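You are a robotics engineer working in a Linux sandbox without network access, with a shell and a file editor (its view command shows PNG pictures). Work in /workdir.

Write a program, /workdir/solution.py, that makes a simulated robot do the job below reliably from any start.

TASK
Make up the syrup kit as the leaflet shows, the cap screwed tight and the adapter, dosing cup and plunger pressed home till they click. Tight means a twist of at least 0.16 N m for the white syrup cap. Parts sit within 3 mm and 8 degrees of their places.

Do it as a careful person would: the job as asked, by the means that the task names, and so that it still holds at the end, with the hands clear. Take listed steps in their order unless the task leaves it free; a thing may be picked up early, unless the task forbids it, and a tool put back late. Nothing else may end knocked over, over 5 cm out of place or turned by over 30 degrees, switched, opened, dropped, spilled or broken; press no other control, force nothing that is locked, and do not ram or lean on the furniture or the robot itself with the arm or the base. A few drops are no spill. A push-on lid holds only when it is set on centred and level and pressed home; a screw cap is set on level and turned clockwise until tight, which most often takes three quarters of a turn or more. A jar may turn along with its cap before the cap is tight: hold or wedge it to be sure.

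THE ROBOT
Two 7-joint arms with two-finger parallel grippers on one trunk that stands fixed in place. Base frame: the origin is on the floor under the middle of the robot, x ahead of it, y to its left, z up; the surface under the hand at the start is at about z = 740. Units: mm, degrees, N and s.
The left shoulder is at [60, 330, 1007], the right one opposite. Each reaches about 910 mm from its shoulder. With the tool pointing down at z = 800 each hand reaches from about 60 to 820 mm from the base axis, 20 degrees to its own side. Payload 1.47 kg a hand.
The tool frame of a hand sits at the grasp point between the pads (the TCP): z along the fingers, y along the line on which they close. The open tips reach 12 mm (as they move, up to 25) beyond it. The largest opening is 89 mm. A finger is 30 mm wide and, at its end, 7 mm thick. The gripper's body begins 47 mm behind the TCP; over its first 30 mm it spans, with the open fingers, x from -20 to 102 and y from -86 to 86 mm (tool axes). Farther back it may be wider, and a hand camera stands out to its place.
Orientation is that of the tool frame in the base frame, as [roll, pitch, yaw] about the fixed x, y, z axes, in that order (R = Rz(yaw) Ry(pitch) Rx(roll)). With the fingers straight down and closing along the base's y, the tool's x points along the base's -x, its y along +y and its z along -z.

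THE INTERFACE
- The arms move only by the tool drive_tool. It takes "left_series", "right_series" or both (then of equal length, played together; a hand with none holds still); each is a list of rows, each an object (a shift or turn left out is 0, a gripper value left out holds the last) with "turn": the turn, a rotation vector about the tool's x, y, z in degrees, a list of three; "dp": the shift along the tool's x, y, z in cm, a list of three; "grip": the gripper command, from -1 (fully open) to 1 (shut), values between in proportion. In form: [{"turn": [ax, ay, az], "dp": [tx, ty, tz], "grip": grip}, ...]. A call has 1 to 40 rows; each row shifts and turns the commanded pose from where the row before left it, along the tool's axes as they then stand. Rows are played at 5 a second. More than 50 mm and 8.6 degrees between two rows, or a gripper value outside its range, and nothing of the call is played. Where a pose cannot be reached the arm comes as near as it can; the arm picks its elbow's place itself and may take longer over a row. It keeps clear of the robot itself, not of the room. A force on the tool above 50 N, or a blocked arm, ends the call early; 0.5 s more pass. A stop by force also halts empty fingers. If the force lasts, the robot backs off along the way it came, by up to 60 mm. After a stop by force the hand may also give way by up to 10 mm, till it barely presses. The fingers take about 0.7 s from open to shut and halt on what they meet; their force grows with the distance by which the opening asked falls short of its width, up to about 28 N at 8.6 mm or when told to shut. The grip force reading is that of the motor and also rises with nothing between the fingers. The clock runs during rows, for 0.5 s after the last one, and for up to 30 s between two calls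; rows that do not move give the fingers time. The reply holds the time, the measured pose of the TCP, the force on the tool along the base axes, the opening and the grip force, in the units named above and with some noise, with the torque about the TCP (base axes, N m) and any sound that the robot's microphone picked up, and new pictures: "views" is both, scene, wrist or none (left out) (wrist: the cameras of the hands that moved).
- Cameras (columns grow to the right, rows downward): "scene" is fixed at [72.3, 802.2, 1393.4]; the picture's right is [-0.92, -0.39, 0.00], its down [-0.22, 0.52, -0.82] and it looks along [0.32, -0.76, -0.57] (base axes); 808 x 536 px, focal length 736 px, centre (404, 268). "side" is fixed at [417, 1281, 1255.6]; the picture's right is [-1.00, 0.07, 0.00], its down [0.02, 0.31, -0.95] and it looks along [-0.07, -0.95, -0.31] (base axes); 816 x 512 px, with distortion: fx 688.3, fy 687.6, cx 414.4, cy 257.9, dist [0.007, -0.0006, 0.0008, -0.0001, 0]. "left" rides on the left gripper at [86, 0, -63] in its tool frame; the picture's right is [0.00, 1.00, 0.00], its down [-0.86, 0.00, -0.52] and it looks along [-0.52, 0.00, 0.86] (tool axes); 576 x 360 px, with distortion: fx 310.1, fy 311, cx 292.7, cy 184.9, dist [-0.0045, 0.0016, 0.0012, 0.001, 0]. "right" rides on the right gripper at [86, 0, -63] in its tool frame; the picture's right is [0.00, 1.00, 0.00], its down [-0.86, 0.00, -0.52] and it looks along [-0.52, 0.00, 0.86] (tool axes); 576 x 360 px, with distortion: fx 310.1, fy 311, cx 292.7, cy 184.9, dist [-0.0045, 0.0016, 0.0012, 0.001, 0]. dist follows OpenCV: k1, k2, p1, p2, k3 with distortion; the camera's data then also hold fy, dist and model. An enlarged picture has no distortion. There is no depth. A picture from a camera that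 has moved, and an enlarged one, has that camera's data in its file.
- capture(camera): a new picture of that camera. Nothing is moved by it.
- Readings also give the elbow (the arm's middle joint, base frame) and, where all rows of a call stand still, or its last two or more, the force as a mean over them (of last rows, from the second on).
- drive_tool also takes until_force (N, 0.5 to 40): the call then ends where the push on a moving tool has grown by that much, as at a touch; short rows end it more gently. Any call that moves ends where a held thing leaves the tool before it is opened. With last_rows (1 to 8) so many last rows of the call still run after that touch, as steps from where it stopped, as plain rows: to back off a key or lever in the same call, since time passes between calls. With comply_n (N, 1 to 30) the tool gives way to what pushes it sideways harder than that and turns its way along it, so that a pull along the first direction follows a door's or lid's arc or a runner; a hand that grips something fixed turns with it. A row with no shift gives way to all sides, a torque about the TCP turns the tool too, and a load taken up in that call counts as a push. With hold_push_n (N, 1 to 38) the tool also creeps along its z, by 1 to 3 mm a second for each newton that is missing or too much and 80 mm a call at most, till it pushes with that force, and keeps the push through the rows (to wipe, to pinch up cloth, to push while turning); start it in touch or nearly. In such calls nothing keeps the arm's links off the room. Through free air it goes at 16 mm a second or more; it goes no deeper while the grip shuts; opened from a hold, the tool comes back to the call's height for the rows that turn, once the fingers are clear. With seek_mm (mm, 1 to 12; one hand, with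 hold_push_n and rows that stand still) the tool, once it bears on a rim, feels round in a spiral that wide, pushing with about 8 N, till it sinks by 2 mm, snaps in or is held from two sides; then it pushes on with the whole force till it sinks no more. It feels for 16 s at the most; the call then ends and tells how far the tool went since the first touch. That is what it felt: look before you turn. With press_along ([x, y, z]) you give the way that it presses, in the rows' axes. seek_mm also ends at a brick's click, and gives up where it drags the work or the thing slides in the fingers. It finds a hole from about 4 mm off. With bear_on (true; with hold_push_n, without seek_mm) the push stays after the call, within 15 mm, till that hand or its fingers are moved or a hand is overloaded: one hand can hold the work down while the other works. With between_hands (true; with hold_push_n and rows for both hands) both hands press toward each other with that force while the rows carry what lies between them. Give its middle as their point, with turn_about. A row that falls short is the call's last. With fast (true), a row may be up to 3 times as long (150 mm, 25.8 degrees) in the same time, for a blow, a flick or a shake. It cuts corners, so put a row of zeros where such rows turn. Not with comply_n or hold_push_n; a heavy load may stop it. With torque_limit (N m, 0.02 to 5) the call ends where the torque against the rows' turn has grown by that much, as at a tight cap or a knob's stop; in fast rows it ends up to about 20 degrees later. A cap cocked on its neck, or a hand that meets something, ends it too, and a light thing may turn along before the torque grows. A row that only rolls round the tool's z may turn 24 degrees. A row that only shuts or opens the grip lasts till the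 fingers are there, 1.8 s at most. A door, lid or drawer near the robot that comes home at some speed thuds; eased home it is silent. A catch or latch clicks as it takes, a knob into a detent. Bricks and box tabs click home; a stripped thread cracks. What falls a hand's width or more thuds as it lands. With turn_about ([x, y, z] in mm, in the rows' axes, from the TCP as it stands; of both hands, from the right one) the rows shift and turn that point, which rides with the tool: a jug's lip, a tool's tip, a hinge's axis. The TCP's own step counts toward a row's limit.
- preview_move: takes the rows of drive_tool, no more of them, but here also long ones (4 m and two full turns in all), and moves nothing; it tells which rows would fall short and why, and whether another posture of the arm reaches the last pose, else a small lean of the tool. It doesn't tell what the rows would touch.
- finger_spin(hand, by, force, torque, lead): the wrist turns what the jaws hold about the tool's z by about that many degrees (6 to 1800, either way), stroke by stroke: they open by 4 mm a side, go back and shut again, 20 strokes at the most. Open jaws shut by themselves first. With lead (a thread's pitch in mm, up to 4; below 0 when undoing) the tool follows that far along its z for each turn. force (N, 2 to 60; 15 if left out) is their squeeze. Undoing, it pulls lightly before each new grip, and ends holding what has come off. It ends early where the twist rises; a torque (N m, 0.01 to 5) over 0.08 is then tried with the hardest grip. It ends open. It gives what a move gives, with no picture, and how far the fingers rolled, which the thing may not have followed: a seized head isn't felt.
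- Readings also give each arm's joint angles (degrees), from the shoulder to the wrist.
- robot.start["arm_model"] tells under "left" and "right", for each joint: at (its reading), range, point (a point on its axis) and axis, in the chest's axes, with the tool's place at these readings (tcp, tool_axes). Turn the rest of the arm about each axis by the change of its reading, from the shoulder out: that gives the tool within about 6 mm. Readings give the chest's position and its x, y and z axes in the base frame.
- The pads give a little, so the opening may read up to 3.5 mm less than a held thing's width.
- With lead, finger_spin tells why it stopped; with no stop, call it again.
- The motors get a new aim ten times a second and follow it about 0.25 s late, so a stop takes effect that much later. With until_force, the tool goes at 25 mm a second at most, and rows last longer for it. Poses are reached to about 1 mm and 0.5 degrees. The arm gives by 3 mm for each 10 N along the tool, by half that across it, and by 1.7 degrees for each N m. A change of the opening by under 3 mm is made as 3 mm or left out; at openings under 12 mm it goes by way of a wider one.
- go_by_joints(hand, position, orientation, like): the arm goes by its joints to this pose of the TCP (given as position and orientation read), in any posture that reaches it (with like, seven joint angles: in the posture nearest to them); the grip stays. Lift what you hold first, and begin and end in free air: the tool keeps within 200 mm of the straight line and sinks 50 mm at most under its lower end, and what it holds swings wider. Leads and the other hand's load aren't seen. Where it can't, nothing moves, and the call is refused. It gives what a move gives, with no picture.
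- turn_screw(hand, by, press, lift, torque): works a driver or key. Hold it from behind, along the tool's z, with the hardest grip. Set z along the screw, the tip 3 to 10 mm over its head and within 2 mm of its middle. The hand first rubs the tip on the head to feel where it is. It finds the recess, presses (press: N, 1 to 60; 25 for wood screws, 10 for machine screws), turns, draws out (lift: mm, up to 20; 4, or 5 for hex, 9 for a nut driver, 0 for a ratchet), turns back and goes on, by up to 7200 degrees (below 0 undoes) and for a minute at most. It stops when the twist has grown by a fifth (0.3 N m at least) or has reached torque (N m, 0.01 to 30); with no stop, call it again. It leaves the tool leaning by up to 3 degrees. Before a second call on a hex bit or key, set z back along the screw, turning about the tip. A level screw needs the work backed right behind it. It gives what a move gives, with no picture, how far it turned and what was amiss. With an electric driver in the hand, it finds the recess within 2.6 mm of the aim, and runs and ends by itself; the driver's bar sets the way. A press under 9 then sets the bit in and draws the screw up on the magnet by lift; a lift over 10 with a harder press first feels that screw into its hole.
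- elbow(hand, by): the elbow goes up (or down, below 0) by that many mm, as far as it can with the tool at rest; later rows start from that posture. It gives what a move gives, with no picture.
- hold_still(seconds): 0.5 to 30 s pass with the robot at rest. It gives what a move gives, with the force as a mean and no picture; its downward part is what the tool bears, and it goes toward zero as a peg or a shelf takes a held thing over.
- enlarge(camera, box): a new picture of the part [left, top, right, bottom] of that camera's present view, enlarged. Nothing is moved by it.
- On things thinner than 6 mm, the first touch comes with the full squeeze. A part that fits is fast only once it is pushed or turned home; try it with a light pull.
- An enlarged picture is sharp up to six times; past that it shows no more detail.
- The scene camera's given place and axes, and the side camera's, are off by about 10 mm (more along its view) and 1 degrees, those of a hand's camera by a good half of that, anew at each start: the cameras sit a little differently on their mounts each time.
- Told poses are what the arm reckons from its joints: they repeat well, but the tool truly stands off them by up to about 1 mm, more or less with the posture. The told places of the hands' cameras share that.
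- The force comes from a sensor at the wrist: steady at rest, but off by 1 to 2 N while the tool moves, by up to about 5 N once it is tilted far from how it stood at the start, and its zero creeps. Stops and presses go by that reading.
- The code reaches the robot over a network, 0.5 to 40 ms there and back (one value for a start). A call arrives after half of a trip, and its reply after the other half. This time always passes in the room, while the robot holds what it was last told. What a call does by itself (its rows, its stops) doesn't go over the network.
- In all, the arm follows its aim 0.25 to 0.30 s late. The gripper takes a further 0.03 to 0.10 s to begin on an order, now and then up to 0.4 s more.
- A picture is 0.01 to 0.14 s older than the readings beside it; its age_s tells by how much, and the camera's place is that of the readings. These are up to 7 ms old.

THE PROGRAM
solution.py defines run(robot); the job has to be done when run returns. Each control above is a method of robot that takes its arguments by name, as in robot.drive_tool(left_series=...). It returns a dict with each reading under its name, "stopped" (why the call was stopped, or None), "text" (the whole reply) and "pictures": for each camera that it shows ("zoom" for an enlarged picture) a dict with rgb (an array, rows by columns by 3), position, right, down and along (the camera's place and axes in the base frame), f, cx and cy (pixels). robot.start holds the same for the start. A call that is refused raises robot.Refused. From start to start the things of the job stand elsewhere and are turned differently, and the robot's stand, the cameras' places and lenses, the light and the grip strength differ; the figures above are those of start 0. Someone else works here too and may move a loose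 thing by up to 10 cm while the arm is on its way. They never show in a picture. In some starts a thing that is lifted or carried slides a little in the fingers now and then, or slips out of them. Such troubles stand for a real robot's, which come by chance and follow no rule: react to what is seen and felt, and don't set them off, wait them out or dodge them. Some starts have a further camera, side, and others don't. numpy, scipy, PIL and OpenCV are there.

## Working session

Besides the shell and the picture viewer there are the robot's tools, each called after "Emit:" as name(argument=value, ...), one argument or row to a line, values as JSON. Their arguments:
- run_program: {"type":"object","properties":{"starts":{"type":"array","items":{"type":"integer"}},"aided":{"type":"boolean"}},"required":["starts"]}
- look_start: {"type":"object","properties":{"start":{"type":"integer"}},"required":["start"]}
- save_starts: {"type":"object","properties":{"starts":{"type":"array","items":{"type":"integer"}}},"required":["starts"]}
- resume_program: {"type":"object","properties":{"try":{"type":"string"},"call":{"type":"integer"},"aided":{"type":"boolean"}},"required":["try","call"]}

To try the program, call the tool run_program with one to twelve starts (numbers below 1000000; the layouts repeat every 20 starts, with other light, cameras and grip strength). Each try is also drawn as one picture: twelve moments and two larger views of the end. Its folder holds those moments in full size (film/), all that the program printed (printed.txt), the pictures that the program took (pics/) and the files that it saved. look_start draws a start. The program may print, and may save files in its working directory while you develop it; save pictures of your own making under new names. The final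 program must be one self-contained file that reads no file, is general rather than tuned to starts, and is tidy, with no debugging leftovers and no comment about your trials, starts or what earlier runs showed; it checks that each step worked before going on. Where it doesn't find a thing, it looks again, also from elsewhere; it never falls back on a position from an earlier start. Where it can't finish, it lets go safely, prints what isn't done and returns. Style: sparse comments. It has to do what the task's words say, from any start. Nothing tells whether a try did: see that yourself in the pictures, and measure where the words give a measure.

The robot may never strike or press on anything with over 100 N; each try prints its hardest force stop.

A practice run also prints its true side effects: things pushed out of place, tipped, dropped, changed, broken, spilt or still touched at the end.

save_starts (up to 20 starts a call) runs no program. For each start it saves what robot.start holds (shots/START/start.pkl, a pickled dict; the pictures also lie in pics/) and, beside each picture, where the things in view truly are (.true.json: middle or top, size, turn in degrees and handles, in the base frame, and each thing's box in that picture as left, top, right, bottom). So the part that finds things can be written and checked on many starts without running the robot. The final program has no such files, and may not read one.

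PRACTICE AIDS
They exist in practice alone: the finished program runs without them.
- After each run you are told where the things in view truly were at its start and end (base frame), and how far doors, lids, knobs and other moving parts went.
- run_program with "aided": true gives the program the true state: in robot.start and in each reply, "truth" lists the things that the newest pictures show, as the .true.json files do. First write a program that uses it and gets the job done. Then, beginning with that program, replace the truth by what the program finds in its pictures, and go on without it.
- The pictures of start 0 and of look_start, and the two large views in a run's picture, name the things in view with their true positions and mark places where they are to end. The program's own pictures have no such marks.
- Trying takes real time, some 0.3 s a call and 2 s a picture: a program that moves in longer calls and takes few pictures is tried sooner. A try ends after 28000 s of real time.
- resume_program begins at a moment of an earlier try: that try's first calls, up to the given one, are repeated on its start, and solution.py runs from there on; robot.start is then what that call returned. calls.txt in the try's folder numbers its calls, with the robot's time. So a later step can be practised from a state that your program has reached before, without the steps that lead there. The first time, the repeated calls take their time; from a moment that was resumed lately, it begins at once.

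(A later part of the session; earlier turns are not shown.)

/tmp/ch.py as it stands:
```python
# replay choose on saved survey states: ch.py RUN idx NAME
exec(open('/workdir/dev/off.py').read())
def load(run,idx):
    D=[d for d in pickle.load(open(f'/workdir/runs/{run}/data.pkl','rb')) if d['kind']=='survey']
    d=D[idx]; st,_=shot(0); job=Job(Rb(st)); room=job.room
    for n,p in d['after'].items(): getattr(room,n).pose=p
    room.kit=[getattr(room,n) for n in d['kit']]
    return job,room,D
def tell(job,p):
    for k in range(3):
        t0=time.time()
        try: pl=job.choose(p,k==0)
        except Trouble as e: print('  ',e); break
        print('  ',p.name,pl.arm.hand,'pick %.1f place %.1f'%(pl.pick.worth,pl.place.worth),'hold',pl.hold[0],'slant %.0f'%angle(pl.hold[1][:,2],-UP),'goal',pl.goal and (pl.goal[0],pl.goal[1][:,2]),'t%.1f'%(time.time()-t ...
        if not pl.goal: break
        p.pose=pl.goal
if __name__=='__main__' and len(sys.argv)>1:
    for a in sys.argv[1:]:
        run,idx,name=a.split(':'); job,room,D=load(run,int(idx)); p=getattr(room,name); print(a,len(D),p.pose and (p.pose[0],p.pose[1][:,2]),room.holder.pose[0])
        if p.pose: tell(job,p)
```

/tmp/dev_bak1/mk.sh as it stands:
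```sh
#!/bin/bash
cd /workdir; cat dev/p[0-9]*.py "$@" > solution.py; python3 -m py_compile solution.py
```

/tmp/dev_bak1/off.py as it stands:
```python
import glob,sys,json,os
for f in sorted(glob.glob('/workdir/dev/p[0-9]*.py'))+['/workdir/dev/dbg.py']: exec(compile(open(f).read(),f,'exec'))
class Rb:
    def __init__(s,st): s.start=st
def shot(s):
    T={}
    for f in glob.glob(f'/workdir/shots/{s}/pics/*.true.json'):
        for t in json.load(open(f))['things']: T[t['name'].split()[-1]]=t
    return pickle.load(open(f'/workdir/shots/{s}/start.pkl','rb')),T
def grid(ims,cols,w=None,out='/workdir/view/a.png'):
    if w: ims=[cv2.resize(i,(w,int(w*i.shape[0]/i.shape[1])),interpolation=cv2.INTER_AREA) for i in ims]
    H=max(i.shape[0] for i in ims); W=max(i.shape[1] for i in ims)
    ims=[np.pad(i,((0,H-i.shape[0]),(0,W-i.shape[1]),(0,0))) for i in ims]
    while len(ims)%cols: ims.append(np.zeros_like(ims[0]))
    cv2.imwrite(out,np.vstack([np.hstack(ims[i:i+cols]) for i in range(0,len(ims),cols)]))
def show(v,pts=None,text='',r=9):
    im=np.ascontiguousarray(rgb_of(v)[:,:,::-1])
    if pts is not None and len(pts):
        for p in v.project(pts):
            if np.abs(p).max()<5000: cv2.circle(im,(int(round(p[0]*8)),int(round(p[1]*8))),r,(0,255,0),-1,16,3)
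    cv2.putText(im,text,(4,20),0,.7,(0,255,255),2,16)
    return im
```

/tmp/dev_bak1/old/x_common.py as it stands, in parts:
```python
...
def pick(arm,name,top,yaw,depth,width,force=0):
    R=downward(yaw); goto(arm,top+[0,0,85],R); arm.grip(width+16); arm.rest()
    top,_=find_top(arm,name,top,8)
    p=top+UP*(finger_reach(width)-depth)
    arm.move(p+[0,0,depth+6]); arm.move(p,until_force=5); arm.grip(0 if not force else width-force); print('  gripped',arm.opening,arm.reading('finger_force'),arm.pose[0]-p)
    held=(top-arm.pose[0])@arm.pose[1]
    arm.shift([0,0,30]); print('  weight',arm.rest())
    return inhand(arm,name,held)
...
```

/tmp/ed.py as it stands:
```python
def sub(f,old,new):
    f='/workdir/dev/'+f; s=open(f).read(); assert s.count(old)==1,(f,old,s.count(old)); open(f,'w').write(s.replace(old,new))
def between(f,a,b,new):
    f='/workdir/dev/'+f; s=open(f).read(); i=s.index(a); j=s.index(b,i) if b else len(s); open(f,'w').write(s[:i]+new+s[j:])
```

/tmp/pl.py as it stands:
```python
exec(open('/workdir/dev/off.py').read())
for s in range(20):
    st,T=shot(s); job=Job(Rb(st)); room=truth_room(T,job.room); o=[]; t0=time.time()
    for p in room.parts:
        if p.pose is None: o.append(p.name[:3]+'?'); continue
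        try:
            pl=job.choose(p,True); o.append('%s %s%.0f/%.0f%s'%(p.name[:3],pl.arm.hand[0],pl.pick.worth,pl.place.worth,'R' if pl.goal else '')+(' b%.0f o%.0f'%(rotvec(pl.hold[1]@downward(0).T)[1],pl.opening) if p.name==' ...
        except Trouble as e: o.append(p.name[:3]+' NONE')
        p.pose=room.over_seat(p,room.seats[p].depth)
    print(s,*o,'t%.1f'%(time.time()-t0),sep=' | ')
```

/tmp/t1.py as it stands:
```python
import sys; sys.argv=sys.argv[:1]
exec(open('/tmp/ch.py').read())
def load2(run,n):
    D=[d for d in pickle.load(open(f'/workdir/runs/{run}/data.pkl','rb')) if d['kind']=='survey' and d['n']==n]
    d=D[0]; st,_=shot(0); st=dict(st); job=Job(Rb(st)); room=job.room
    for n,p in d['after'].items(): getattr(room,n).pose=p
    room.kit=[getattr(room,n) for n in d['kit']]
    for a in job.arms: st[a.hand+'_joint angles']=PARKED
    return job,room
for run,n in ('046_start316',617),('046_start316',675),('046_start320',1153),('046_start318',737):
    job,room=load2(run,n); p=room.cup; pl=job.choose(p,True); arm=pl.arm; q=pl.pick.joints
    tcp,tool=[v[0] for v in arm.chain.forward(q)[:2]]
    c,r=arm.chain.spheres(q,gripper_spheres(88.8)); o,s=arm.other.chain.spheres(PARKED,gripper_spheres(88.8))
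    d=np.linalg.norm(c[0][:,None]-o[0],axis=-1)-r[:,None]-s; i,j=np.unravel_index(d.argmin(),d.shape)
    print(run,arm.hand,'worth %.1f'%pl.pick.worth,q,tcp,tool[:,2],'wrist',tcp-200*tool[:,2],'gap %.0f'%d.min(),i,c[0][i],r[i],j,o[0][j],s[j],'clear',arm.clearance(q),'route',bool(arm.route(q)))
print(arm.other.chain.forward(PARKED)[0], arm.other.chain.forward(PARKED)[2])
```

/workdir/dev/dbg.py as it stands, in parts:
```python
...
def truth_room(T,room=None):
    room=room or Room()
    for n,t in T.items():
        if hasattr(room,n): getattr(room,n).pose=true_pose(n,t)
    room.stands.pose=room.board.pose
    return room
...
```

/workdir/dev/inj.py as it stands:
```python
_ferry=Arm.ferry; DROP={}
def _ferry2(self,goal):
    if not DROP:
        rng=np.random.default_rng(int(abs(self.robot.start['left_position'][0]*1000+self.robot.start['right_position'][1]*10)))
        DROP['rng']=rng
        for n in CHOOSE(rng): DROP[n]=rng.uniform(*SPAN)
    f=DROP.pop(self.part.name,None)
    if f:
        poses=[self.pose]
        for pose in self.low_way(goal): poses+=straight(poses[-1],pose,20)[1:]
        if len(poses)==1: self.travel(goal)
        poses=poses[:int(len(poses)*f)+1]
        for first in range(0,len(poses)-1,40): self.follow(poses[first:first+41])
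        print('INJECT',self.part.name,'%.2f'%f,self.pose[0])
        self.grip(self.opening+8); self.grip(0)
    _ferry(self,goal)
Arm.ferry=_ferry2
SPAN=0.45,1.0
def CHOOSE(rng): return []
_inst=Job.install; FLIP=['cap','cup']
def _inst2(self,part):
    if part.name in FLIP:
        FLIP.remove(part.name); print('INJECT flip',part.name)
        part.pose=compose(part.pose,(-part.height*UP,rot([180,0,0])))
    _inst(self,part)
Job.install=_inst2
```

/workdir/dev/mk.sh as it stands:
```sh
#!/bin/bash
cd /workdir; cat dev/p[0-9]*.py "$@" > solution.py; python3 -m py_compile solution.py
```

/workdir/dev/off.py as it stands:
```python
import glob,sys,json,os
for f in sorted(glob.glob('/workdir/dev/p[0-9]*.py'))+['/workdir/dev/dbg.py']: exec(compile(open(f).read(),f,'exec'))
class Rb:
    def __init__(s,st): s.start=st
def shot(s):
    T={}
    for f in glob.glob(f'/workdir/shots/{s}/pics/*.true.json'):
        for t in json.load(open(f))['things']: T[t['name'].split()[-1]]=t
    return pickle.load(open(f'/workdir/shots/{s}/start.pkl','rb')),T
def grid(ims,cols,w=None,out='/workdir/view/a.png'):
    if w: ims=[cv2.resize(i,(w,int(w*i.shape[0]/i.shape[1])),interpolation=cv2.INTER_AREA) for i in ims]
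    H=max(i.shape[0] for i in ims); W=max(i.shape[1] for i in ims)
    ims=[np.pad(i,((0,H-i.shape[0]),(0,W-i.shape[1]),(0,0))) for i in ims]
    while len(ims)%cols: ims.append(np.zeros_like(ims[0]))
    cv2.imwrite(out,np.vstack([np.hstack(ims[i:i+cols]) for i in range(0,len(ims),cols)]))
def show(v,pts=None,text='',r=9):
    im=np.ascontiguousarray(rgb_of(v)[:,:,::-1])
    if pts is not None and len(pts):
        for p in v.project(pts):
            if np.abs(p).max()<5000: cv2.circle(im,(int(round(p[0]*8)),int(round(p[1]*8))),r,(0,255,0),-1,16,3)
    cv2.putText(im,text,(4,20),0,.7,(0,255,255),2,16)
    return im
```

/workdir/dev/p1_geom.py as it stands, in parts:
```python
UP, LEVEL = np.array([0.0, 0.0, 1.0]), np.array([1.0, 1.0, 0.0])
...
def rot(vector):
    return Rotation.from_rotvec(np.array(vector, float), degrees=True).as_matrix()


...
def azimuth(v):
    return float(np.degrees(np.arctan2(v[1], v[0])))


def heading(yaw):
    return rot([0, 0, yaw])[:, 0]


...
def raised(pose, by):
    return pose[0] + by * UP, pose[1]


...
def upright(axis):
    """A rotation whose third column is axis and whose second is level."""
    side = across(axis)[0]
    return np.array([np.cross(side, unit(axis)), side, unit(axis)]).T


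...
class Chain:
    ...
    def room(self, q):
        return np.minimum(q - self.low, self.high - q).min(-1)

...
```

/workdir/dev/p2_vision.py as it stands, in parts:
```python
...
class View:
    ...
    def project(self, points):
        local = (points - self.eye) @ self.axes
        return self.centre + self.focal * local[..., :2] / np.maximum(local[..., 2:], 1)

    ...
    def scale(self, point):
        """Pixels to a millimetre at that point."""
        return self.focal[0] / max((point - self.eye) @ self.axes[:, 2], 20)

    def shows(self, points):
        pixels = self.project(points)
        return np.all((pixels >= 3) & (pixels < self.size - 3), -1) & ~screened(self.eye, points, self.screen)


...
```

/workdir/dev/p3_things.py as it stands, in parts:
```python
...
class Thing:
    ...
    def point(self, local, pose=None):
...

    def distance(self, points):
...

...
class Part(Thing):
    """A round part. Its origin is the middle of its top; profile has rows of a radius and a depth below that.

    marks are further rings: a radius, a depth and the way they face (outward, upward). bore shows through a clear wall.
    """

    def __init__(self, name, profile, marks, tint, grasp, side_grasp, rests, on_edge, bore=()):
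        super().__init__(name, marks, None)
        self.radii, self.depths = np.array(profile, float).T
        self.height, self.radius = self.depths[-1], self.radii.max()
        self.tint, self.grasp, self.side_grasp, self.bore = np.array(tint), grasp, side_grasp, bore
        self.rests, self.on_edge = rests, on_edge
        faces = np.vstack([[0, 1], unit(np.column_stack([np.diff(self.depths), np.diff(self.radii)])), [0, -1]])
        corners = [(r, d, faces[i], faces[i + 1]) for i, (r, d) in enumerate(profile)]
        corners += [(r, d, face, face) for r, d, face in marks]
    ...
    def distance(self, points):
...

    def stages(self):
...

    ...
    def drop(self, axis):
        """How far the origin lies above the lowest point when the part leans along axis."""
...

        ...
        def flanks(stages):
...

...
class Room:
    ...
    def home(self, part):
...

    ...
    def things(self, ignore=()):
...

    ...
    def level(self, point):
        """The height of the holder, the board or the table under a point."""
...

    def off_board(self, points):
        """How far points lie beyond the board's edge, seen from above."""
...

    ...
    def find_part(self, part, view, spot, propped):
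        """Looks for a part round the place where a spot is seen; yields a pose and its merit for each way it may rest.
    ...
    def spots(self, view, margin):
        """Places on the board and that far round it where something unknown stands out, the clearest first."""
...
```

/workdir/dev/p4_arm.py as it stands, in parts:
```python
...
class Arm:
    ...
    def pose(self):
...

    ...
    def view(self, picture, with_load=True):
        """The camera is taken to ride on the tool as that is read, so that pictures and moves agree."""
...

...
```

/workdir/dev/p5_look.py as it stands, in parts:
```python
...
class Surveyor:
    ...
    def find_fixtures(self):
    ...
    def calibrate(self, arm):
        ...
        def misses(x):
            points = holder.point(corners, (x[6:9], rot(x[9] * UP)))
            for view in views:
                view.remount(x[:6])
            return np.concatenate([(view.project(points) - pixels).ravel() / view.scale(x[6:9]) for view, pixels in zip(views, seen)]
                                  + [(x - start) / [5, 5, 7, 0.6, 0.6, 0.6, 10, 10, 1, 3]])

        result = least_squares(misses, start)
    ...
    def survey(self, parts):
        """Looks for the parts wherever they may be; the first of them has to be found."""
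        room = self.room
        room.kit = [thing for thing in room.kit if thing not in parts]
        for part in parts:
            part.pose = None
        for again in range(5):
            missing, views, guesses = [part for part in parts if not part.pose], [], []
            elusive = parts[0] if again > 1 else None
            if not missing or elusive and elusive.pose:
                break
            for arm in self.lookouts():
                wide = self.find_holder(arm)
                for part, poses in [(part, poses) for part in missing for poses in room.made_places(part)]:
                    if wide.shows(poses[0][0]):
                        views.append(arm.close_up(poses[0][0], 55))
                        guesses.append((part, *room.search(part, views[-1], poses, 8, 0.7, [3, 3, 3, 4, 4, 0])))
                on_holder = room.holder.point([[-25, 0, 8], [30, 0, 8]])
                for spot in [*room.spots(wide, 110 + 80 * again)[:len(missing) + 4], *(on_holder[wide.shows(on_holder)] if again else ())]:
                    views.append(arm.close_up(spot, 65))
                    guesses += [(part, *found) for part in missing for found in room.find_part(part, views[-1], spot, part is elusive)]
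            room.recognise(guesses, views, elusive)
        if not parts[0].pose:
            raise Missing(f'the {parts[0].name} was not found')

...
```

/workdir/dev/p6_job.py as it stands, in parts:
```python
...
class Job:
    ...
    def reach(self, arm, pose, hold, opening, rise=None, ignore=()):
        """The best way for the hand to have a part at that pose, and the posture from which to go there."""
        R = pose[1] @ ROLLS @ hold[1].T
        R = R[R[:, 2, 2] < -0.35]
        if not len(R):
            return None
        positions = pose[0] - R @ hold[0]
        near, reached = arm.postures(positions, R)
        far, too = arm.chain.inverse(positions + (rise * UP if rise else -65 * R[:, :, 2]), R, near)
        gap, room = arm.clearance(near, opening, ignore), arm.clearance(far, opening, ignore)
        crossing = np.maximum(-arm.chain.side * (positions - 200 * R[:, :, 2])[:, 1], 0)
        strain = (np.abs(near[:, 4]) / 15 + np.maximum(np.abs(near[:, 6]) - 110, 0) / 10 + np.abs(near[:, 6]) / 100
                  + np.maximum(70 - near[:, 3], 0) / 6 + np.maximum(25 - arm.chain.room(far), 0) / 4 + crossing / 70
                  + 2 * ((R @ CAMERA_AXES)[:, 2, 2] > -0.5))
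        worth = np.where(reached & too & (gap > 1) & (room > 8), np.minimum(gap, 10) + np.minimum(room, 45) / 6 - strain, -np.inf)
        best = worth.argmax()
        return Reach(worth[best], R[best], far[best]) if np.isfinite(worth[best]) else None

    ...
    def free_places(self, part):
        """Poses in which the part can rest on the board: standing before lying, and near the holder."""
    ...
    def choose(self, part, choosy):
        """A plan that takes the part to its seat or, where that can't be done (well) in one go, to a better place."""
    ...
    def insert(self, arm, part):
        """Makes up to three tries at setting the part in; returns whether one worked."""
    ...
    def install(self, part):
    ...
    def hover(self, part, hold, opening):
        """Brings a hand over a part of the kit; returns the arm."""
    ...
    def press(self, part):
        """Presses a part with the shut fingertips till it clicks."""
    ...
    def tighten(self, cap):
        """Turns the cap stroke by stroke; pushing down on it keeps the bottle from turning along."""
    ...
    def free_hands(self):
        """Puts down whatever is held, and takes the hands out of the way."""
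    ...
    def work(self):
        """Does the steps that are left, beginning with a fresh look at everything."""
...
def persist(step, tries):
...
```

```bash
cd /workdir; sed -i "s/for run,n in .*/for run,n in ('046_start320',1230),('046_start318',737):/; s/and d\['n'\]==n\]/and d['n']<=n][-1:]/" /tmp/t1.py; python3 /tmp/t1.py; grep -h -B2 -A2 refused runs/032_start4[35]/log.txt runs/046_start319/log.txt | cut -c1-220; cat /tmp/park2.py
```

```text
046_start320 right worth 4.9 [ 77.8   27.14   0.   111.83 -62.57  51.37 -55.41] [303.12 183.6  831.38] [ 0.71 -0.01 -0.71] wrist [161.72 185.78 972.8 ] gap 53 20 [ 128.64  186.26 1005.91] 46.0 0 [  59.97  329.92 1007.  ] 60.0 clear [18.24] route True
046_start318 right worth 1.6 [ 73.5   52.08   0.    71.59 -54.83  56.08 -74.22] [387.96 309.98 831.18] [ 0.71 -0.   -0.71] wrist [246.54 310.17 972.61] gap 37 20 [ 213.46  310.19 1005.72] 46.0 67 [ 217.48  316.01 1089.52] 1.2 clear [13.77] route False
[[ 267.87  330.04 1100.61]] [[[  59.97  329.92 1007.  ]
  [  59.97  329.92 1007.  ]
  [-170.95  329.83 1187.37]
  [-138.61  329.87 1228.72]
  [ 191.85  330.02 1347.42]
  [ 191.85  330.02 1347.42]
  [ 267.86  330.05 1250.41]]]
  #464 look_in_hand r barrel sup 0.88 [0.88 0.88] moved [-0.08  0.21 -0.18] 0.9 err [-0.66 10.68  1.46] 14.8
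#466 set_in right barrel
    refused go_by_joints it found no way there; nothing moved
  #479 look r holder sup 0.78 [0.68 0.94] moved [-1.02  1.46  0.03] 0.0 err [-0.21  1.98  0.01] 0.1
  #481 look_in_hand r barrel sup 0.95 [0.94 0.95] moved [ 0.06 -0.12  0.12] 0.7 err [-0.14  0.38  0.15] 1.5
--
  #467 look_in_hand r barrel sup 0.90 [0.86 0.9 ] moved [-0.1   0.08 -0.07] 0.6 err [ 1.42 -0.56 -0.04] 1.5
#469 set_in right barrel
    refused go_by_joints it found no way there; nothing moved
  #481 look r holder sup 0.76 [0.75 0.88] moved [ 0.48  1.1  -0.17] 0.0 err [-0.36  0.77 -0.43] 0.0
  #483 look_in_hand r barrel sup 0.97 [0.97 0.94] moved [-0.65 -0.23 -0.69] 0.4 err [-0.46  0.4   0.59] 0.4
--
  #1069 look l cup sup 0.61 [0.65 0.95] moved [ 3.34  0.99 -0.5 ] 0.2 err [ 1.6  -0.27 -0.65] 0.2
#1069 pick_up cup
    refused go_by_joints it found no way there; nothing moved
  #1081 look r cup sup 0.56 [0.76 0.81] moved [-0.59  0.45  0.53] 0.2 err [ 1.01  0.18 -0.12] 0.3
  #1085 look_in_hand r cup sup 0.89 [0.8  0.89] moved [-0.05 -0.16 -0.04] 0.1 err [ 0.75  0.34 -0.23] 0.3
exec(open('/workdir/dev/off.py').read())
from multiprocessing import Pool
S=sorted(int(s) for s in os.listdir('/workdir/shots')); SH={s:shot(s) for s in S}
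def one(k):
    rng=np.random.default_rng(k); st,T=SH[S[k%len(S)]]; st=dict(st)
    for h in('left','right'):
        c=Chain(st,h); q=np.array(SH[rng.choice(S)][0][h+'_joint angles'] if k%3==0 else st[h+'_joint angles'],float); p,R=c.forward(q)[:2]
        p=p[0]+rng.uniform(-1,1,3)*[90,70,30]; q[2]+=rng.uniform(-25,25); q,ok=c.inverse(p,R[0],q)
        if not ok[0]: return None
        st[h+'_joint angles']=q[0]; st[h+'_position']=p
    if length(st['left_position']-st['right_position'])<230: return None
    job=Job(Rb(st)); o=[]; good=True
    for a in sorted(job.arms,key=lambda a:-abs(a.pose[0][1])):
        w=a.route(PARKED)
        if w:
            path=np.vstack([np.linspace(p,q,20) for p,q in zip([a.joints]+w,w)])
            tr=truth_room(T); r0=a.room; tr.wall=-2000; a.room=tr; c=a.clearance(path); a.room=r0
            if c.min()<min(c[0]-3,20): good=False; o.append('%s close %.0f/%.0f'%(a.hand[0],c.min(),c[0]))
        else: good=False; o.append('%s NONE %.0f %s %s'%(a.hand[0],a.clearance(a.joints)[0],a.joints.round(),a.pose[0].round()))
        st=dict(a.reply); st[a.hand+'_joint angles']=PARKED; a.reply=a.other.reply=st
    return good,k,o
if __name__=='__main__':
    with Pool(2) as P: R=[r for r in P.map(one,range(int(sys.argv[1]))) if r]
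    print(len(R),sum(not r[0] for r in R)); [print(r[1:]) for r in R if not r[0]][:0]
```

```bash
cd /workdir; python3 /tmp/pl.py | sed -E 's/ \| t[0-9.]+$//' > /tmp/pl_before.txt; cat > /tmp/e1.py <<'EOF'
exec(open('/tmp/ed.py').read())
sub('p6_job.py','''        crossing = np.maximum(-arm.chain.side * (positions - 200 * R[:, :, 2])[:, 1], 0)
''','''        wrists = positions - 200 * R[:, :, 2]
        crossing = np.maximum(-arm.chain.side * wrists[:, 1], 0)
''')
sub('p6_job.py','''        worth = np.where(reached & too & (gap > 1) & (room > 8), np.minimum(gap, 10) + np.minimum(room, 45) / 6 - strain, -np.inf)
''','''        possible = reached & too & (gap > 1) & (room > 8) & (crossing < 0.8 * wrists[:, 0])
        worth = np.where(possible, np.minimum(gap, 10) + np.minimum(room, 45) / 6 - strain, -np.inf)
''')
EOF
python3 /tmp/e1.py; python3 /tmp/pl.py | sed -E 's/ \| t[0-9.]+$//' > /tmp/pl_after.txt; diff /tmp/pl_before.txt /tmp/pl_after.txt; grep -c NONE /tmp/pl_after.txt;  time OMP_NUM_THREADS=1 timeout 400 python3 /tmp/t3.py 70
```

```text
0
Counter({('bottle', '90', 1, False, False): 14, ('cap', '180', 3, False, False): 11, ('cup', '180', 3, False, False): 7, ('barrel', '85', 1, False, False): 6, ('plunger', '87', 1, False, False): 6, ('cup', '90', 2, False, False): 6, ('plunger', '87', 2, False, False): 5, ('cap', '90', 2, False, False): 5, ('barrel', '85', 2, False, False): 3, ('bottle', '90', 2, False, False): 2, ('adapter', '180', 0, True, False): 1, ('adapter', '72', 0, True, False): 1, ('cap', '180', 0, True, False): 1, ('adapter', '72', 2, False, False): 1, ('cap', '90', 3, False, False): 1})
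11 bottle 90 at [477. -54.]: l13/16S r22/17 t42
21 adapter 180 at [266.  95.]: NONE t5
34 bottle 90 at [577. 170.]: l17/10S l21/17 t44
38 adapter 72 at [507. 224.]: NONE t6
43 cap 180 at [619. -63.]: NONE t2
real	4m24.599s
user	8m38.859s
sys	0m2.810s
```

```bash
cd /workdir; cat > /tmp/t4.py <<'EOF'
# one part shifted by up to 10 cm: is there a plan
exec(open('/workdir/dev/off.py').read())
from multiprocessing import Pool
def one(k):
    rng=np.random.default_rng(k); st,T=shot(k%20); job=Job(Rb(st)); room=truth_room(T,job.room)
    i=[0,1,1,2,3,4,4,4,5][rng.integers(9)]; p=room.parts[i]
    for q in room.parts[:i]: q.pose=room.home(q); room.kit.append(q)
    mid=p.point(-p.height/2*UP)*LEVEL; axis0=p.pose[1][:,2]
    while 1:
        lean=85 if p is room.barrel else 0
        axis=rot((azimuth(axis0)+rng.uniform(-30,30))*UP)@rot([0,lean,0])@UP; c=mid+heading(rng.uniform(0,360))*rng.uniform(30,100)
        p.pose=c+axis*LEVEL*p.height/2+(room.level(c)+p.drop(axis))*UP,upright(axis)
        pts=p.point(p.rims[:,0]); ob=room.off_board(pts); gap=room.distance(pts[pts[:,2]>752],[p,room.board]).min()
        if (ob.max()<0 or ob.min()>0) and min(t.distance(pts).min() for t in room.things([p,room.board]))>float(sys.argv[2]) and pts[:,0].min()>200: break
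    o='%d %s gap %.0f at %s:'%(k,p.name,min(t.distance(pts).min() for t in room.things([p,room.board])),c[:2].round()); t0=time.time()
    for n in range(6):
        try: pl=job.choose(p,n==0)
        except Trouble: o+=' NONE'; break
        o+=' %s%.0f/%.0f'%(pl.arm.hand[0],pl.pick.worth,pl.place.worth)
        if not pl.goal: break
        p.pose=pl.goal; o+='L' if pl.goal[1][2,2]<.9 else 'S'
    else: o+=' LOOP'
    return o+' t%.0f'%(time.time()-t0)
with Pool(int(os.cpu_count())) as P:
    R=P.map(one,range(int(sys.argv[1])),1)
import collections
print(collections.Counter((r.split()[1],r.count('/'),'NONE' in r,'LOOP' in r) for r in R))
for r in R:
    if 'NONE' in r or 'LOOP' in r or int(r.split('t')[-1])>40: print(r)
EOF
time OMP_NUM_THREADS=1 timeout 570 python3 /tmp/t4.py 240 6
```

```text
Counter({('barrel', 1, False, False): 69, ('adapter', 1, False, False): 39, ('cup', 1, False, False): 35, ('plunger', 1, False, False): 30, ('bottle', 1, False, False): 29, ('cap', 1, False, False): 25, ('barrel', 2, False, False): 13})
228 barrel gap 37 at [603. 197.]: l0/13L r1/17 t47
real	3m31.717s
user	6m54.267s
sys	0m1.490s
```

```bash
cd /workdir; dev/mk.sh; wc solution.py; python3 -m pyflakes solution.py 2>&1 | head; python3 - <<'EOF'
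import ast,re,collections
src=open('/workdir/solution.py').read(); t=ast.parse(src)
names=[n.name for n in ast.walk(t) if isinstance(n,(ast.FunctionDef,ast.ClassDef))]
names+=[x.id for n in t.body if isinstance(n,ast.Assign) for tg in n.targets for x in ast.walk(tg) if isinstance(x,ast.Name)]
names+=[n.attr for n in ast.walk(t) if isinstance(n,ast.Attribute) and isinstance(n.ctx,ast.Store)]
print('used once:',sorted({n for n in names if len(re.findall(r'\b%s\b'%n,src))<2}))
for f in ast.walk(t):
    if isinstance(f,ast.FunctionDef):
        st={n.id for n in ast.walk(f) if isinstance(n,ast.Name) and isinstance(n.ctx,ast.Store)}|{a.arg for a in f.args.args}
        ld={n.id for n in ast.walk(f) if isinstance(n,ast.Name) and isinstance(n.ctx,ast.Load)}
        u=st-ld-{'_','self'}
        if u: print(f.name,u)
print('long:',[(i+1,len(l)) for i,l in enumerate(src.splitlines()) if len(l)>130])
print([l.strip() for l in src.splitlines() if '#' in l or 'print' in l or 'open(' in l])
EOF
sed -n '/^# -* the job/,$p' solution.py
```

```text
 1511  9715 80178 solution.py
python3.13: No module named pyflakes
used once: []
edges {'eye'}
likeness {'view', 'pose'}
long: [(505, 131), (533, 131), (708, 131), (1105, 133), (1142, 139), (1144, 135), (1331, 132)]
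['# ---------------------------------------------------------------- geometry', "# ---------------------------------------------------------------- the robot's shape", '# ---------------------------------------------------------------- pictures', '# ---------------------------------------------------------------- the things on the table', '# ---------------------------------------------------------------- moving', '# ---------------------------------------------------------------- finding things', '# ---------------------------------------------------------------- the job', '# The barrel stands loosely and would be dragged along, so the plunger taps for its bore.', '# Their two ends look alike, so one that does not go on is taken to be upside down.', "print('Setback:', trouble)", "print('Not done: ' + ', '.join(part.name for part in job.to_do) if job.to_do else 'The kit is made up.')"]
# ---------------------------------------------------------------- the job

ROLLS = rot(np.outer(np.arange(0, 360, 15), UP))
Reach = namedtuple('Reach', 'worth rotation joints')
Plan = namedtuple('Plan', 'arm hold width opening pick place goal')


class Job:
    def __init__(self, robot):
        room = self.room = Room()
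        self.arms = left, right = Arm(robot, 'left', room), Arm(robot, 'right', room)
        left.other, right.other = right, left
        self.eyes = Surveyor(room, self.arms)
        self.to_do, self.attempts = list(room.parts), 0

    def reach(self, arm, pose, hold, opening, rise=None, ignore=()):
        """The best way for the hand to have a part at that pose, and the posture from which to go there."""
        R = pose[1] @ ROLLS @ hold[1].T
        R = R[R[:, 2, 2] < -0.35]
        if not len(R):
            return None
        positions = pose[0] - R @ hold[0]
        near, reached = arm.postures(positions, R)
        far, too = arm.chain.inverse(positions + (rise * UP if rise else -65 * R[:, :, 2]), R, near)
        gap, room = arm.clearance(near, opening, ignore), arm.clearance(far, opening, ignore)
        wrists = positions - 200 * R[:, :, 2]
        crossing = np.maximum(-arm.chain.side * wrists[:, 1], 0)
        strain = (np.abs(near[:, 4]) / 15 + np.maximum(np.abs(near[:, 6]) - 110, 0) / 10 + np.abs(near[:, 6]) / 100
                  + np.maximum(70 - near[:, 3], 0) / 6 + np.maximum(25 - arm.chain.room(far), 0) / 4 + crossing / 70
                  + 2 * ((R @ CAMERA_AXES)[:, 2, 2] > -0.5))
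        possible = reached & too & (gap > 1) & (room > 8) & (crossing < 0.8 * wrists[:, 0])
        worth = np.where(possible, np.minimum(gap, 10) + np.minimum(room, 45) / 6 - strain, -np.inf)
        best = worth.argmax()
        return Reach(worth[best], R[best], far[best]) if np.isfinite(worth[best]) else None

    def picks(self, part, steepest, anywhere=False):
        """The possible ways to pick a part up with the fingers slanting no more than that to its axis, the best first.

        After repeated setbacks the ranking is shaken up, so that other ways get their turn.
        """
        picks, shake = [], 2 * max(self.attempts - 2, 0)
        for slant, hold, width in part.holds(self.room.level, anywhere):
            for arm in self.arms if slant <= steepest else ():
                for spare in 14, 6:
                    pick = self.reach(arm, part.pose, hold, width + spare, ignore=[part])
                    if pick:
                        pick = pick._replace(worth=pick.worth + spare / 3 - slant / 15 + arm.chance.normal(0, shake))
                        picks.append(Plan(arm, hold, width, width + spare, pick, None, None))
                        break
        return sorted(picks, key=lambda plan: -plan.pick.worth)

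    def complete(self, picks, part, goal):
        """The best of the picks with which the part can be brought to the goal."""
        plans = [plan._replace(place=self.reach(plan.arm, goal, plan.hold, plan.width + 10, 70, [part])) for plan in picks]
        return max((plan for plan in plans if plan.place), key=lambda plan: plan.pick.worth + plan.place.worth, default=None)

    def free_places(self, part):
        """Poses in which the part can rest on the board: standing before lying, and near the holder."""
        room = self.room
        spots = room.board.point(lattice(np.arange(-100, 61, 40), np.arange(-270, 271, 45), [0]))
        gaps = np.min([thing.distance(spots + 10 * UP) for thing in room.things([room.board, part])], 0)
        spots = spots[np.argsort(np.linalg.norm(spots - room.holder.pose[0], axis=1) - 6 * np.minimum(gaps, 90))[:7]]
        lying = rot([0, next(lean for lean in part.rests if lean), 0]) @ UP
        standing = [] if part in (room.barrel, room.plunger) else [UP]
        for axis in standing + [rot(yaw * UP) @ lying for yaw in (180, 120, 240, 75, 285)]:
            for spot in spots:
                yield spot + axis * LEVEL * part.height / 2 + part.drop(axis) * UP, upright(axis)

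    def is_handy(self, part, pose):
        """Whether the part, from that pose, could well be set upright: on the board if it can stand, or else in its seat."""
        before, part.pose = part.pose, pose
        picks = [plan for plan in self.picks(part, 68) if plan.pick.worth > 3]
        part.pose = before
        goals = [raised(goal, 8) for goal in self.free_places(part) if goal[1][2, 2] > 0.9]
        return any(self.complete(picks, part, goal) for goal in goals or [self.room.entering(part)])

    def choose(self, part, choosy):
        """A plan that takes the part to its seat or, where that can't be done (well) in one go, to a better place."""
        picks = self.picks(part, 68 if part.height > 50 else 0)[:10]
        plan = self.complete(picks, part, self.room.entering(part))
        if plan and (plan.pick.worth > 3 or not choosy):
            return plan
        picks = self.picks(part, 180) or self.picks(part, 180, anywhere=True)
        for goal in self.free_places(part):
            detour = self.complete(picks, part, raised(goal, 8))
            if detour and plan and detour.pick.worth < plan.pick.worth + 3:
                break
            if detour and self.is_handy(part, goal):
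                return detour._replace(goal=goal)
        if not plan:
            raise Trouble(f'there is no way to take the {part.name}')
        return plan

    def pick_up(self, part, choosy):
        for _ in range(3):
            plan, before = self.choose(part, choosy), part.pose
            arm = plan.arm
            arm.other.park()
            arm.travel(plan.pick.joints)
            arm.grip(plan.opening)
            self.eyes.look(arm, part, 6)
            if length(part.pose[0] - before[0]) < 5 and angle(part.pose[1][:, 2], before[1][:, 2]) < 8:
                break
        axis = part.pose[1][:, 2] if angle(part.pose[1][:, 2], UP) > 4 else UP
        R = align(plan.pick.rotation @ plan.hold[1][:, 2], axis) @ plan.pick.rotation
        arm.settle(part.pose[0] - 24 * R[:, 2], R, plan.hold[0], 0.5)
        goal = part.pose[0] - R @ plan.hold[0]
        if arm.move(goal, R, step=5, until_force=5) and length(arm.pose[0] - goal) > 2.5:
            raise Trouble(f'the fingers met something beside the {part.name}')
        arm.hold = relative(arm.pose, (part.pose[0], upright(axis)))
        seen = self.eyes.look_in_hand(arm, part)
        if not seen or length(part.point((PADS - arm.hold[0]) @ arm.hold[1], seen) - PADS) > 4:
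            raise Trouble(f'the {part.name} has moved')
        if not -4.5 < arm.grip(0) - plan.width < 1.5:
            raise Trouble(f'the fingers did not shut on the {part.name}')
        arm.part, arm.hold = part, (arm.hold[0] * [1, 0, 1], arm.hold[1])
        arm.taken_from, part.pose = part.pose, None
        arm.lift()
        return plan

    def carry(self, arm, goal, above):
        """Takes the part in the hand to that far above the goal."""
        way = self.reach(arm, goal, arm.hold, arm.opening + 10, above)
        if not way:
            raise Trouble(f'there is no way to bring the {arm.part.name} to its place')
        arm.ferry(way.joints)

    def aim(self, arm, axis):
        """Looks at how the part sits in the fingers; returns the tool's rotation that sets it along axis."""
        arm.hold = self.eyes.look_in_hand(arm, arm.part) or arm.hold
        return align(arm.pose[1] @ arm.hold[1][:, 2], axis) @ arm.pose[1]

    def let_go(self, arm, opening=None):
        arm.part = None
        arm.grip(opening or arm.opening + 12)
        arm.shift(-30 * arm.pose[1][:, 2], step=8)
        for by in -35 * arm.pose[1][:, 2], 35 * UP:
            if arm.can_move(by):
                arm.shift(by)
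                break

    def put_down(self, arm, goal):
        self.carry(arm, raised(goal, 8), 45)
        R = self.aim(arm, goal[1][:, 2])
        arm.settle(goal[0] + 38 * UP, R, arm.hold[0], 0.5)
        arm.shift(-50 * UP, step=3, until_force=3)
        arm.part.pose = compose(arm.pose, arm.hold)[0] * LEVEL + goal[0] * UP, goal[1]
        self.let_go(arm)

    def set_aside(self, arm):
        goals = (goal for goal in self.free_places(arm.part) if self.reach(arm, raised(goal, 8), arm.hold, arm.opening + 10, 45))
        self.put_down(arm, next(goals, arm.taken_from))

    def set_in(self, arm, part):
        """Lowers the part in the hand into its seat, feeling for the way in where it lands on the rim; returns whether it is in."""
        room, seat = self.room, self.room.seats[part]
        self.carry(arm, room.entering(part), seat.enough + (30 if part is room.bottle else 50))
        self.eyes.look(arm, seat.base, {room.holder: 0.1, room.barrel: 3}.get(seat.base, 1))
        R = self.aim(arm, UP)
        mouth, end = seat.base.point(seat.mouth), part.point(-part.height * UP, arm.hold)

        def offset():
            return arm.pose[0] + arm.pose[1] @ end - mouth

        def is_in():
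            return -offset()[2] > seat.enough

        def lower(force, step):
            return arm.shift(-(offset()[2] + seat.depth + 9) * UP, step=step, until_force=force)

        # The barrel stands loosely and would be dragged along, so the plunger taps for its bore.
        taps = [(2, 0), (-2, 0), (0, 2), (0, -2), (4, 0), (-4, 0)] if part is room.plunger else []
        for tap in (0, 0), *taps:
            arm.settle(mouth + unit(R.T[:2] * LEVEL).T @ tap + 5 * UP, R, end)
            touched = lower(3, 2) and (is_in() or lower(4 if taps else 7, 1))
            if is_in():
                break
        if not is_in() and not taps:
            arm.play([{}] * 3, hold_push_n=8, seek_mm=3.5, press_along=(-UP @ arm.pose[1]).tolist())
        if not is_in() or not touched:
            return False
        room.shift_kit(seat.base, (seat.base.pose[0] + offset() * LEVEL, seat.base.pose[1]))
        part.pose = room.over_seat(part, min(-offset()[2], seat.depth))
        return True

    def insert(self, arm, part):
        """Makes up to three tries at setting the part in; returns whether one worked."""
        for last in False, False, True:
            try:
                if self.set_in(arm, part):
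                    return True
            except Trouble:
                if last or not arm.part:
                    raise
            arm.lift()
            self.eyes.find_holder(arm)
        return False

    def install(self, part):
        room = self.room
        for turn in range(7):
            plan = self.pick_up(part, choosy=turn == 0)
            arm = plan.arm
            if plan.goal:
                self.put_down(arm, plan.goal)
            elif self.insert(arm, part):
                break
            elif part in (room.cap, room.cup):
                # Their two ends look alike, so one that does not go on is taken to be upside down.
                self.set_aside(arm)
                part.pose = compose(part.pose, (-part.height * UP, rot([180, 0, 0])))
            else:
                raise Trouble(f'the {part.name} did not go into its place')
            self.eyes.look(arm, part, 6)
        else:
            raise Trouble(f'the {part.name} could not be brought into a good position')
        arm.part = None
        if part is room.cap:
            self.screw(arm, 6)
        self.let_go(arm)
        self.eyes.look(arm, part, 3)
        if not room.is_seated(part):
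            raise Trouble(f'the {part.name} does not sit in its place')
        room.kit.append(part)

    def hover(self, part, hold, opening):
        """Brings a hand over a part of the kit; returns the arm."""
        ways = [(arm, self.reach(arm, (part.pose[0], np.eye(3)), hold, opening, ignore=[part])) for arm in self.arms]
        ways = [(arm, way) for arm, way in ways if way]
        if not ways:
            raise Trouble(f'there is no way to reach the {part.name}')
        arm, way = max(ways, key=lambda pair: pair[1].worth + 5 * (length(pair[0].pose[0] - part.pose[0]) < 150))
        arm.other.park()
        arm.travel(way.joints)
        arm.grip(opening)
        return arm

    def press(self, part):
        """Presses a part with the shut fingertips till it clicks."""
        room, tips = self.room, finger_reach(0) * UP
        arm = self.hover(part, (tips + 5 * UP, downward(0)), 0)
        self.eyes.look(arm, part, 2)
        lowest = min(room.home(part)[0][2], part.pose[0][2]) - 10
        arm.settle(part.pose[0] + 4 * UP, align(arm.pose[1][:, 2], -UP) @ arm.pose[1], tips, 0.5)
        if arm.move(arm.pose[0] * LEVEL + lowest * UP + tips, step=2, until_force=4):
            spot = arm.pose[0]
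            for force in 6, 12, 18, 24, 30, 36:
                if not room.clicks:
                    arm.bear(force, spot)
        arm.ease_off()
        arm.shift(65 * UP)
        if not room.clicks:
            raise Trouble(f'the {part.name} did not click')

    def screw(self, arm, push):
        """One clockwise stroke with the cap in the fingers; returns its angle if the twist ended it, else None."""
        spot, before = arm.pose[0], arm.joints[6]
        for force in np.arange(6, push + 1, 6):
            arm.bear(force, spot)
        rows = int(min(160 + arm.chain.side * arm.joints[6], 320) / 8)
        stopped = arm.play([{'turn': [0, 0, 8]}] * max(rows, 1), hold_push_n=push, torque_limit=TWIST, bear_on=True,
                           turn_about=arm.hold[0].tolist())
        tight = stopped and 'torque' in arm.reply['stopped']
        arm.ease_off()
        return abs(arm.joints[6] - before) if tight else None

    def tighten(self, cap):
        """Turns the cap stroke by stroke; pushing down on it keeps the bottle from turning along."""
        _, hold, width = next(cap.holds(self.room.level))
        arm, turned = self.hover(cap, hold, width + 14), None
        for push in 24, 24, 24, 30, 30, 30:
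            arm.travel(np.append(arm.joints[:6], arm.chain.side * 160))
            self.eyes.look(arm, cap, 1)
            R = align(arm.pose[1][:, 2], -UP) @ arm.pose[1]
            arm.settle(cap.pose[0] + 16 * UP, R, hold[0], 0.3)
            arm.move(cap.pose[0] - R @ hold[0], R, step=5, until_force=5)
            if abs(arm.grip(0) - width + 1) > 2.5:
                raise Trouble('the fingers did not shut on the cap')
            arm.hold = hold
            turned = self.screw(arm, push)
            self.let_go(arm, width + 14)
            if turned is not None and turned < 45:
                return
        raise Trouble('the cap did not come tight')

    def free_hands(self):
        """Puts down whatever is held, and takes the hands out of the way."""
        for arm in self.arms:
            if arm.part:
                arm.lift()
                self.eyes.find_holder(arm)
                self.set_aside(arm)
            elif arm.pose[0][2] < 930:
                self.let_go(arm)
        for arm in sorted(self.arms, key=lambda arm: -abs(arm.pose[0][1])):
            arm.park()

    def work(self):
        """Does the steps that are left, beginning with a fresh look at everything."""
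        room = self.room
        self.attempts += 1
        self.free_hands()
        if not self.eyes.ready:
            self.eyes.find_fixtures()
        self.to_do[0].pose = None
        while self.to_do:
            part = self.to_do[0]
            if not part.pose:
                self.eyes.survey(self.to_do)
            if part not in room.kit:
                room.clicks = 0
                self.install(part)
            if part is room.cap:
                self.tighten(part)
            elif part in (room.adapter, room.cup, room.plunger):
                self.press(part)
            part.pose = part.pose[0] * LEVEL + room.home(part)[0] * UP, part.pose[1]
            self.to_do, self.attempts = self.to_do[1:], 1


def persist(step, tries):
    for _ in range(tries):
        try:
            return step()
        except Exception as trouble:
            print('Setback:', trouble)
            if isinstance(trouble, Missing):
                break


def run(robot):
    job = Job(robot)
    persist(job.work, 14)
    persist(job.free_hands, 3)
    print('Not done: ' + ', '.join(part.name for part in job.to_do) if job.to_do else 'The kit is made up.')
```

```bash
cd /workdir; cat > /tmp/e1.py <<'EOF'
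exec(open('/tmp/ed.py').read())
between('p6_job.py','    def work(self):','def persist(','''    def work(self):
        """Does the steps that are left, beginning with a fresh look at everything."""
        room = self.room
        self.attempts += 1
        base = room.seats[self.to_do[0]].base
        if base in (room.bottle, room.barrel) and any(arm.part for arm in self.arms):
            # These stand loosely, and may be out of place where the next part would not go in.
            self.to_do.insert(0, base)
        self.free_hands()
        if not self.eyes.ready:
            self.eyes.find_fixtures()
        self.to_do[0].pose = None
        while self.to_do:
            part = self.to_do[0]
            if not part.pose:
                self.eyes.survey(self.to_do)
            if part not in room.kit:
                self.install(part)
            if part is room.cap:
                self.tighten(part)
            elif part in (room.adapter, room.cup, room.plunger):
                self.press(part)
            part.pose = part.pose[0] * LEVEL + room.home(part)[0] * UP, part.pose[1]
            self.to_do, self.attempts, room.clicks = self.to_do[1:], 1, 0


''')
sub('p6_job.py','"""Lowers the part in the hand into its seat, feeling for the way in where it lands on the rim; returns whether it is in."""','"""Lowers the held part into its seat, feeling for the way in where it lands on the rim; returns whether it is in."""')
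sub('p6_job.py',"arm, turned = self.hover(cap, hold, width + 14), None","arm = self.hover(cap, hold, width + 14)")
sub('p6_job.py',"""        goals = (goal for goal in self.free_places(arm.part) if self.reach(arm, raised(goal, 8), arm.hold, arm.opening + 10, 45))
""","""        goals = (goal for goal in self.free_places(arm.part)
                 if self.reach(arm, raised(goal, 8), arm.hold, arm.opening + 10, 45))
""")
sub('p5_look.py','''                on_holder = room.holder.point([[-25, 0, 8], [30, 0, 8]])
                for spot in [*room.spots(wide, 110 + 80 * again)[:len(missing) + 4], *(on_holder[wide.shows(on_holder)] if again else ())]:
''','''                spots = room.spots(wide, 110 + 80 * again)[:len(missing) + 4]
                on_holder = room.holder.point([[-25, 0, 8], [30, 0, 8]])
                for spot in [*spots, *(on_holder[wide.shows(on_holder)] if again else ())]:
''')
sub('p5_look.py','''                    guesses += [(part, *found) for part in missing for found in room.find_part(part, views[-1], spot, part is elusive)]
''','''                    for part in missing:
                        guesses += [(part, *found) for found in room.find_part(part, views[-1], spot, part is elusive)]
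''')
sub('p5_look.py','''            return np.concatenate([(view.project(points) - pixels).ravel() / view.scale(x[6:9]) for view, pixels in zip(views, seen)]
                                  + [(x - start) / [5, 5, 7, 0.6, 0.6, 0.6, 10, 10, 1, 3]])
''','''            slips = [(view.project(points) - pixels).ravel() / view.scale(x[6:9]) for view, pixels in zip(views, seen)]
            return np.concatenate(slips + [(x - start) / [5, 5, 7, 0.6, 0.6, 0.6, 10, 10, 1, 3]])
''')
EOF
python3 /tmp/e1.py; sed -i "s/FLIP=\['cap','cup'\]/FLIP=[]/" dev/inj.py; cat >> dev/inj.py <<'EOF'
_inst3=Job.install; FAKE=['barrel']
def _inst4(self,part):
    if part.name in FAKE:
        FAKE.remove(part.name); print('INJECT false seat',part.name)
        part.pose=self.room.home(part); self.room.kit.append(part); return
    _inst3(self,part)
Job.install=_inst4
EOF
dev/mk.sh dev/dbg.py dev/dbg2.py dev/inj.py
```

```text
(no output)
```

Emit:
run_program(
  starts=[322,323],
  aided=true,
)

```text
start 322: the program ran to its end; ended at 841 s after 696 calls; force stops 0; side effects: none; picture: runs/047_start322/film.png
truly, at the start (base frame, mm): beige kit holder middle [584.0, -128.0, 766.0], turned -91.0 degrees; brown syrup bottle middle [685.0, -202.0, 795.0], turned 12.0 degrees; oral syringe barrel middle [612.0, -344.0, 758.0], turned 126.0 degrees; teal neck adapter middle [621.0, 143.0, 754.0], turned -53.0 degrees; white syrup cap middle [455.0, -39.0, 758.0], turned -70.0 degrees; clear dosing cup middle [611.0, -415.0, 759.0], turned 85.0 degrees; purple plunger middle [509.0, -301.0, 788.0], turned -91.0 degrees; syrup work board middle [554.0, -127.0, 757.0], turned -91.0 degrees
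truly, at the end (base frame, mm): beige kit holder middle [586.0, -127.0, 766.0], turned -94.0 degrees; brown syrup bottle middle [589.0, -106.0, 799.0], turned -139.0 degrees; oral syringe barrel middle [584.0, -161.0, 790.0], turned -127.0 degrees; teal neck adapter middle [589.0, -106.0, 841.0], turned 115.0 degrees; white syrup cap middle [589.0, -106.0, 841.0], turned -50.0 degrees; clear dosing cup middle [589.0, -106.0, 842.0], turned 136.0 degrees; purple plunger middle [584.0, -161.0, 803.0], turned -77.0 degrees
Setback: the barrel is not where it was
The kit is made up.

start 323: the program ran to its end; ended at 922 s after 768 calls; force stops 0; side effects: none; picture: runs/047_start323/film.png
truly, at the start (base frame, mm): beige kit holder middle [571.0, -65.0, 766.0], turned -88.0 degrees; brown syrup bottle middle [533.0, 48.0, 795.0], turned 178.0 degrees; oral syringe barrel middle [695.0, -94.0, 755.0], turned 44.0 degrees; teal neck adapter middle [594.0, 214.0, 754.0], turned 43.0 degrees; white syrup cap middle [508.0, 129.0, 758.0], turned 146.0 degrees; clear dosing cup middle [597.0, -283.0, 759.0], turned -39.0 degrees; purple plunger middle [507.0, -243.0, 788.0], turned -88.0 degrees; syrup work board middle [541.0, -67.0, 757.0], turned -88.0 degrees; syrup leaflet middle [855.0, 13.0, 873.0], turned -85.0 degrees
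truly, at the end (base frame, mm): beige kit holder middle [572.0, -68.0, 766.0], turned -91.0 degrees; brown syrup bottle middle [574.0, -47.0, 799.0], turned 71.0 degrees; oral syringe barrel middle [570.0, -103.0, 790.0], turned -106.0 degrees; teal neck adapter middle [574.0, -47.0, 841.0], turned -80.0 degrees; white syrup cap middle [574.0, -47.0, 841.0], turned -158.0 degrees; clear dosing cup middle [574.0, -47.0, 842.0], turned -9.0 degrees; purple plunger middle [570.0, -104.0, 803.0], turned -72.0 degrees
Setback: the barrel is not where it was
The kit is made up.
```

```bash
cd /workdir; awk 'length>130{print FILENAME": "FNR": "$0}' dev/p*.py; dev/mk.sh; grep -c -i -E 'truth|pickle|INJECT|debug' solution.py; md5sum solution.py
```

```text
dev/p3_things.py: 128:         outline = np.vstack([self.rims[np.where(self.sharp, facing.any(1), facing[:, 0] != facing[:, 1])], *flanks(self.stages())])
dev/p3_things.py: 156:         self.cap = Part('cap', [(14.85, 0), (15.9, 1.15), (15.9, 20)], [(16.1, 2.3, side)], (0, 0), 12, 10, [0, 90, 180], [16, 25])
dev/p3_things.py: 331:         shown = sorted(((view.shows(part.outline(pose, view.eye)[:, 0]).mean(), view) for view in views), key=lambda pair: pair[0])
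0
2c9e77a6c81598090310a6a3314d3585  solution.py
```

```bash
cd /workdir; cat > /tmp/e1.py <<'EOF'
exec(open('/tmp/ed.py').read())
sub('p3_things.py','''        outline = np.vstack([self.rims[np.where(self.sharp, facing.any(1), facing[:, 0] != facing[:, 1])], *flanks(self.stages())])
''','''        rims = self.rims[np.where(self.sharp, facing.any(1), facing[:, 0] != facing[:, 1])]
        outline = np.vstack([rims, *flanks(self.stages())])
''')
sub('p3_things.py',"[(16.1, 2.3, side)], (0, 0), 12, 10, [0, 90, 180], [16, 25])","[(16.1, 2.3, side)],\n                        (0, 0), 12, 10, [0, 90, 180], [16, 25])")
sub('p3_things.py','''        shown = sorted(((view.shows(part.outline(pose, view.eye)[:, 0]).mean(), view) for view in views), key=lambda pair: pair[0])
''','''        shown = [(view.shows(part.outline(pose, view.eye)[:, 0]).mean(), view) for view in views]
        shown.sort(key=lambda pair: pair[0])
''')
sub('p3_things.py','''    marks are further rings: a radius, a depth and the way they face (outward, upward). bore shows through a clear wall.
''','''    marks are further rings: a radius, a depth and the way they face (outward, upward). bore shows through a clear wall.
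    grasp and side_grasp are the depths at which it is taken standing and lying. rests and on_edge are the leans at which
    it can rest on the flat and across the board's edge.
''')
EOF
python3 /tmp/e1.py; dev/mk.sh; cp solution.py dev/old/final_a.py; md5sum solution.py
```

```text
fd0f794e0831d5dfd0d569075f3ed531  solution.py
```

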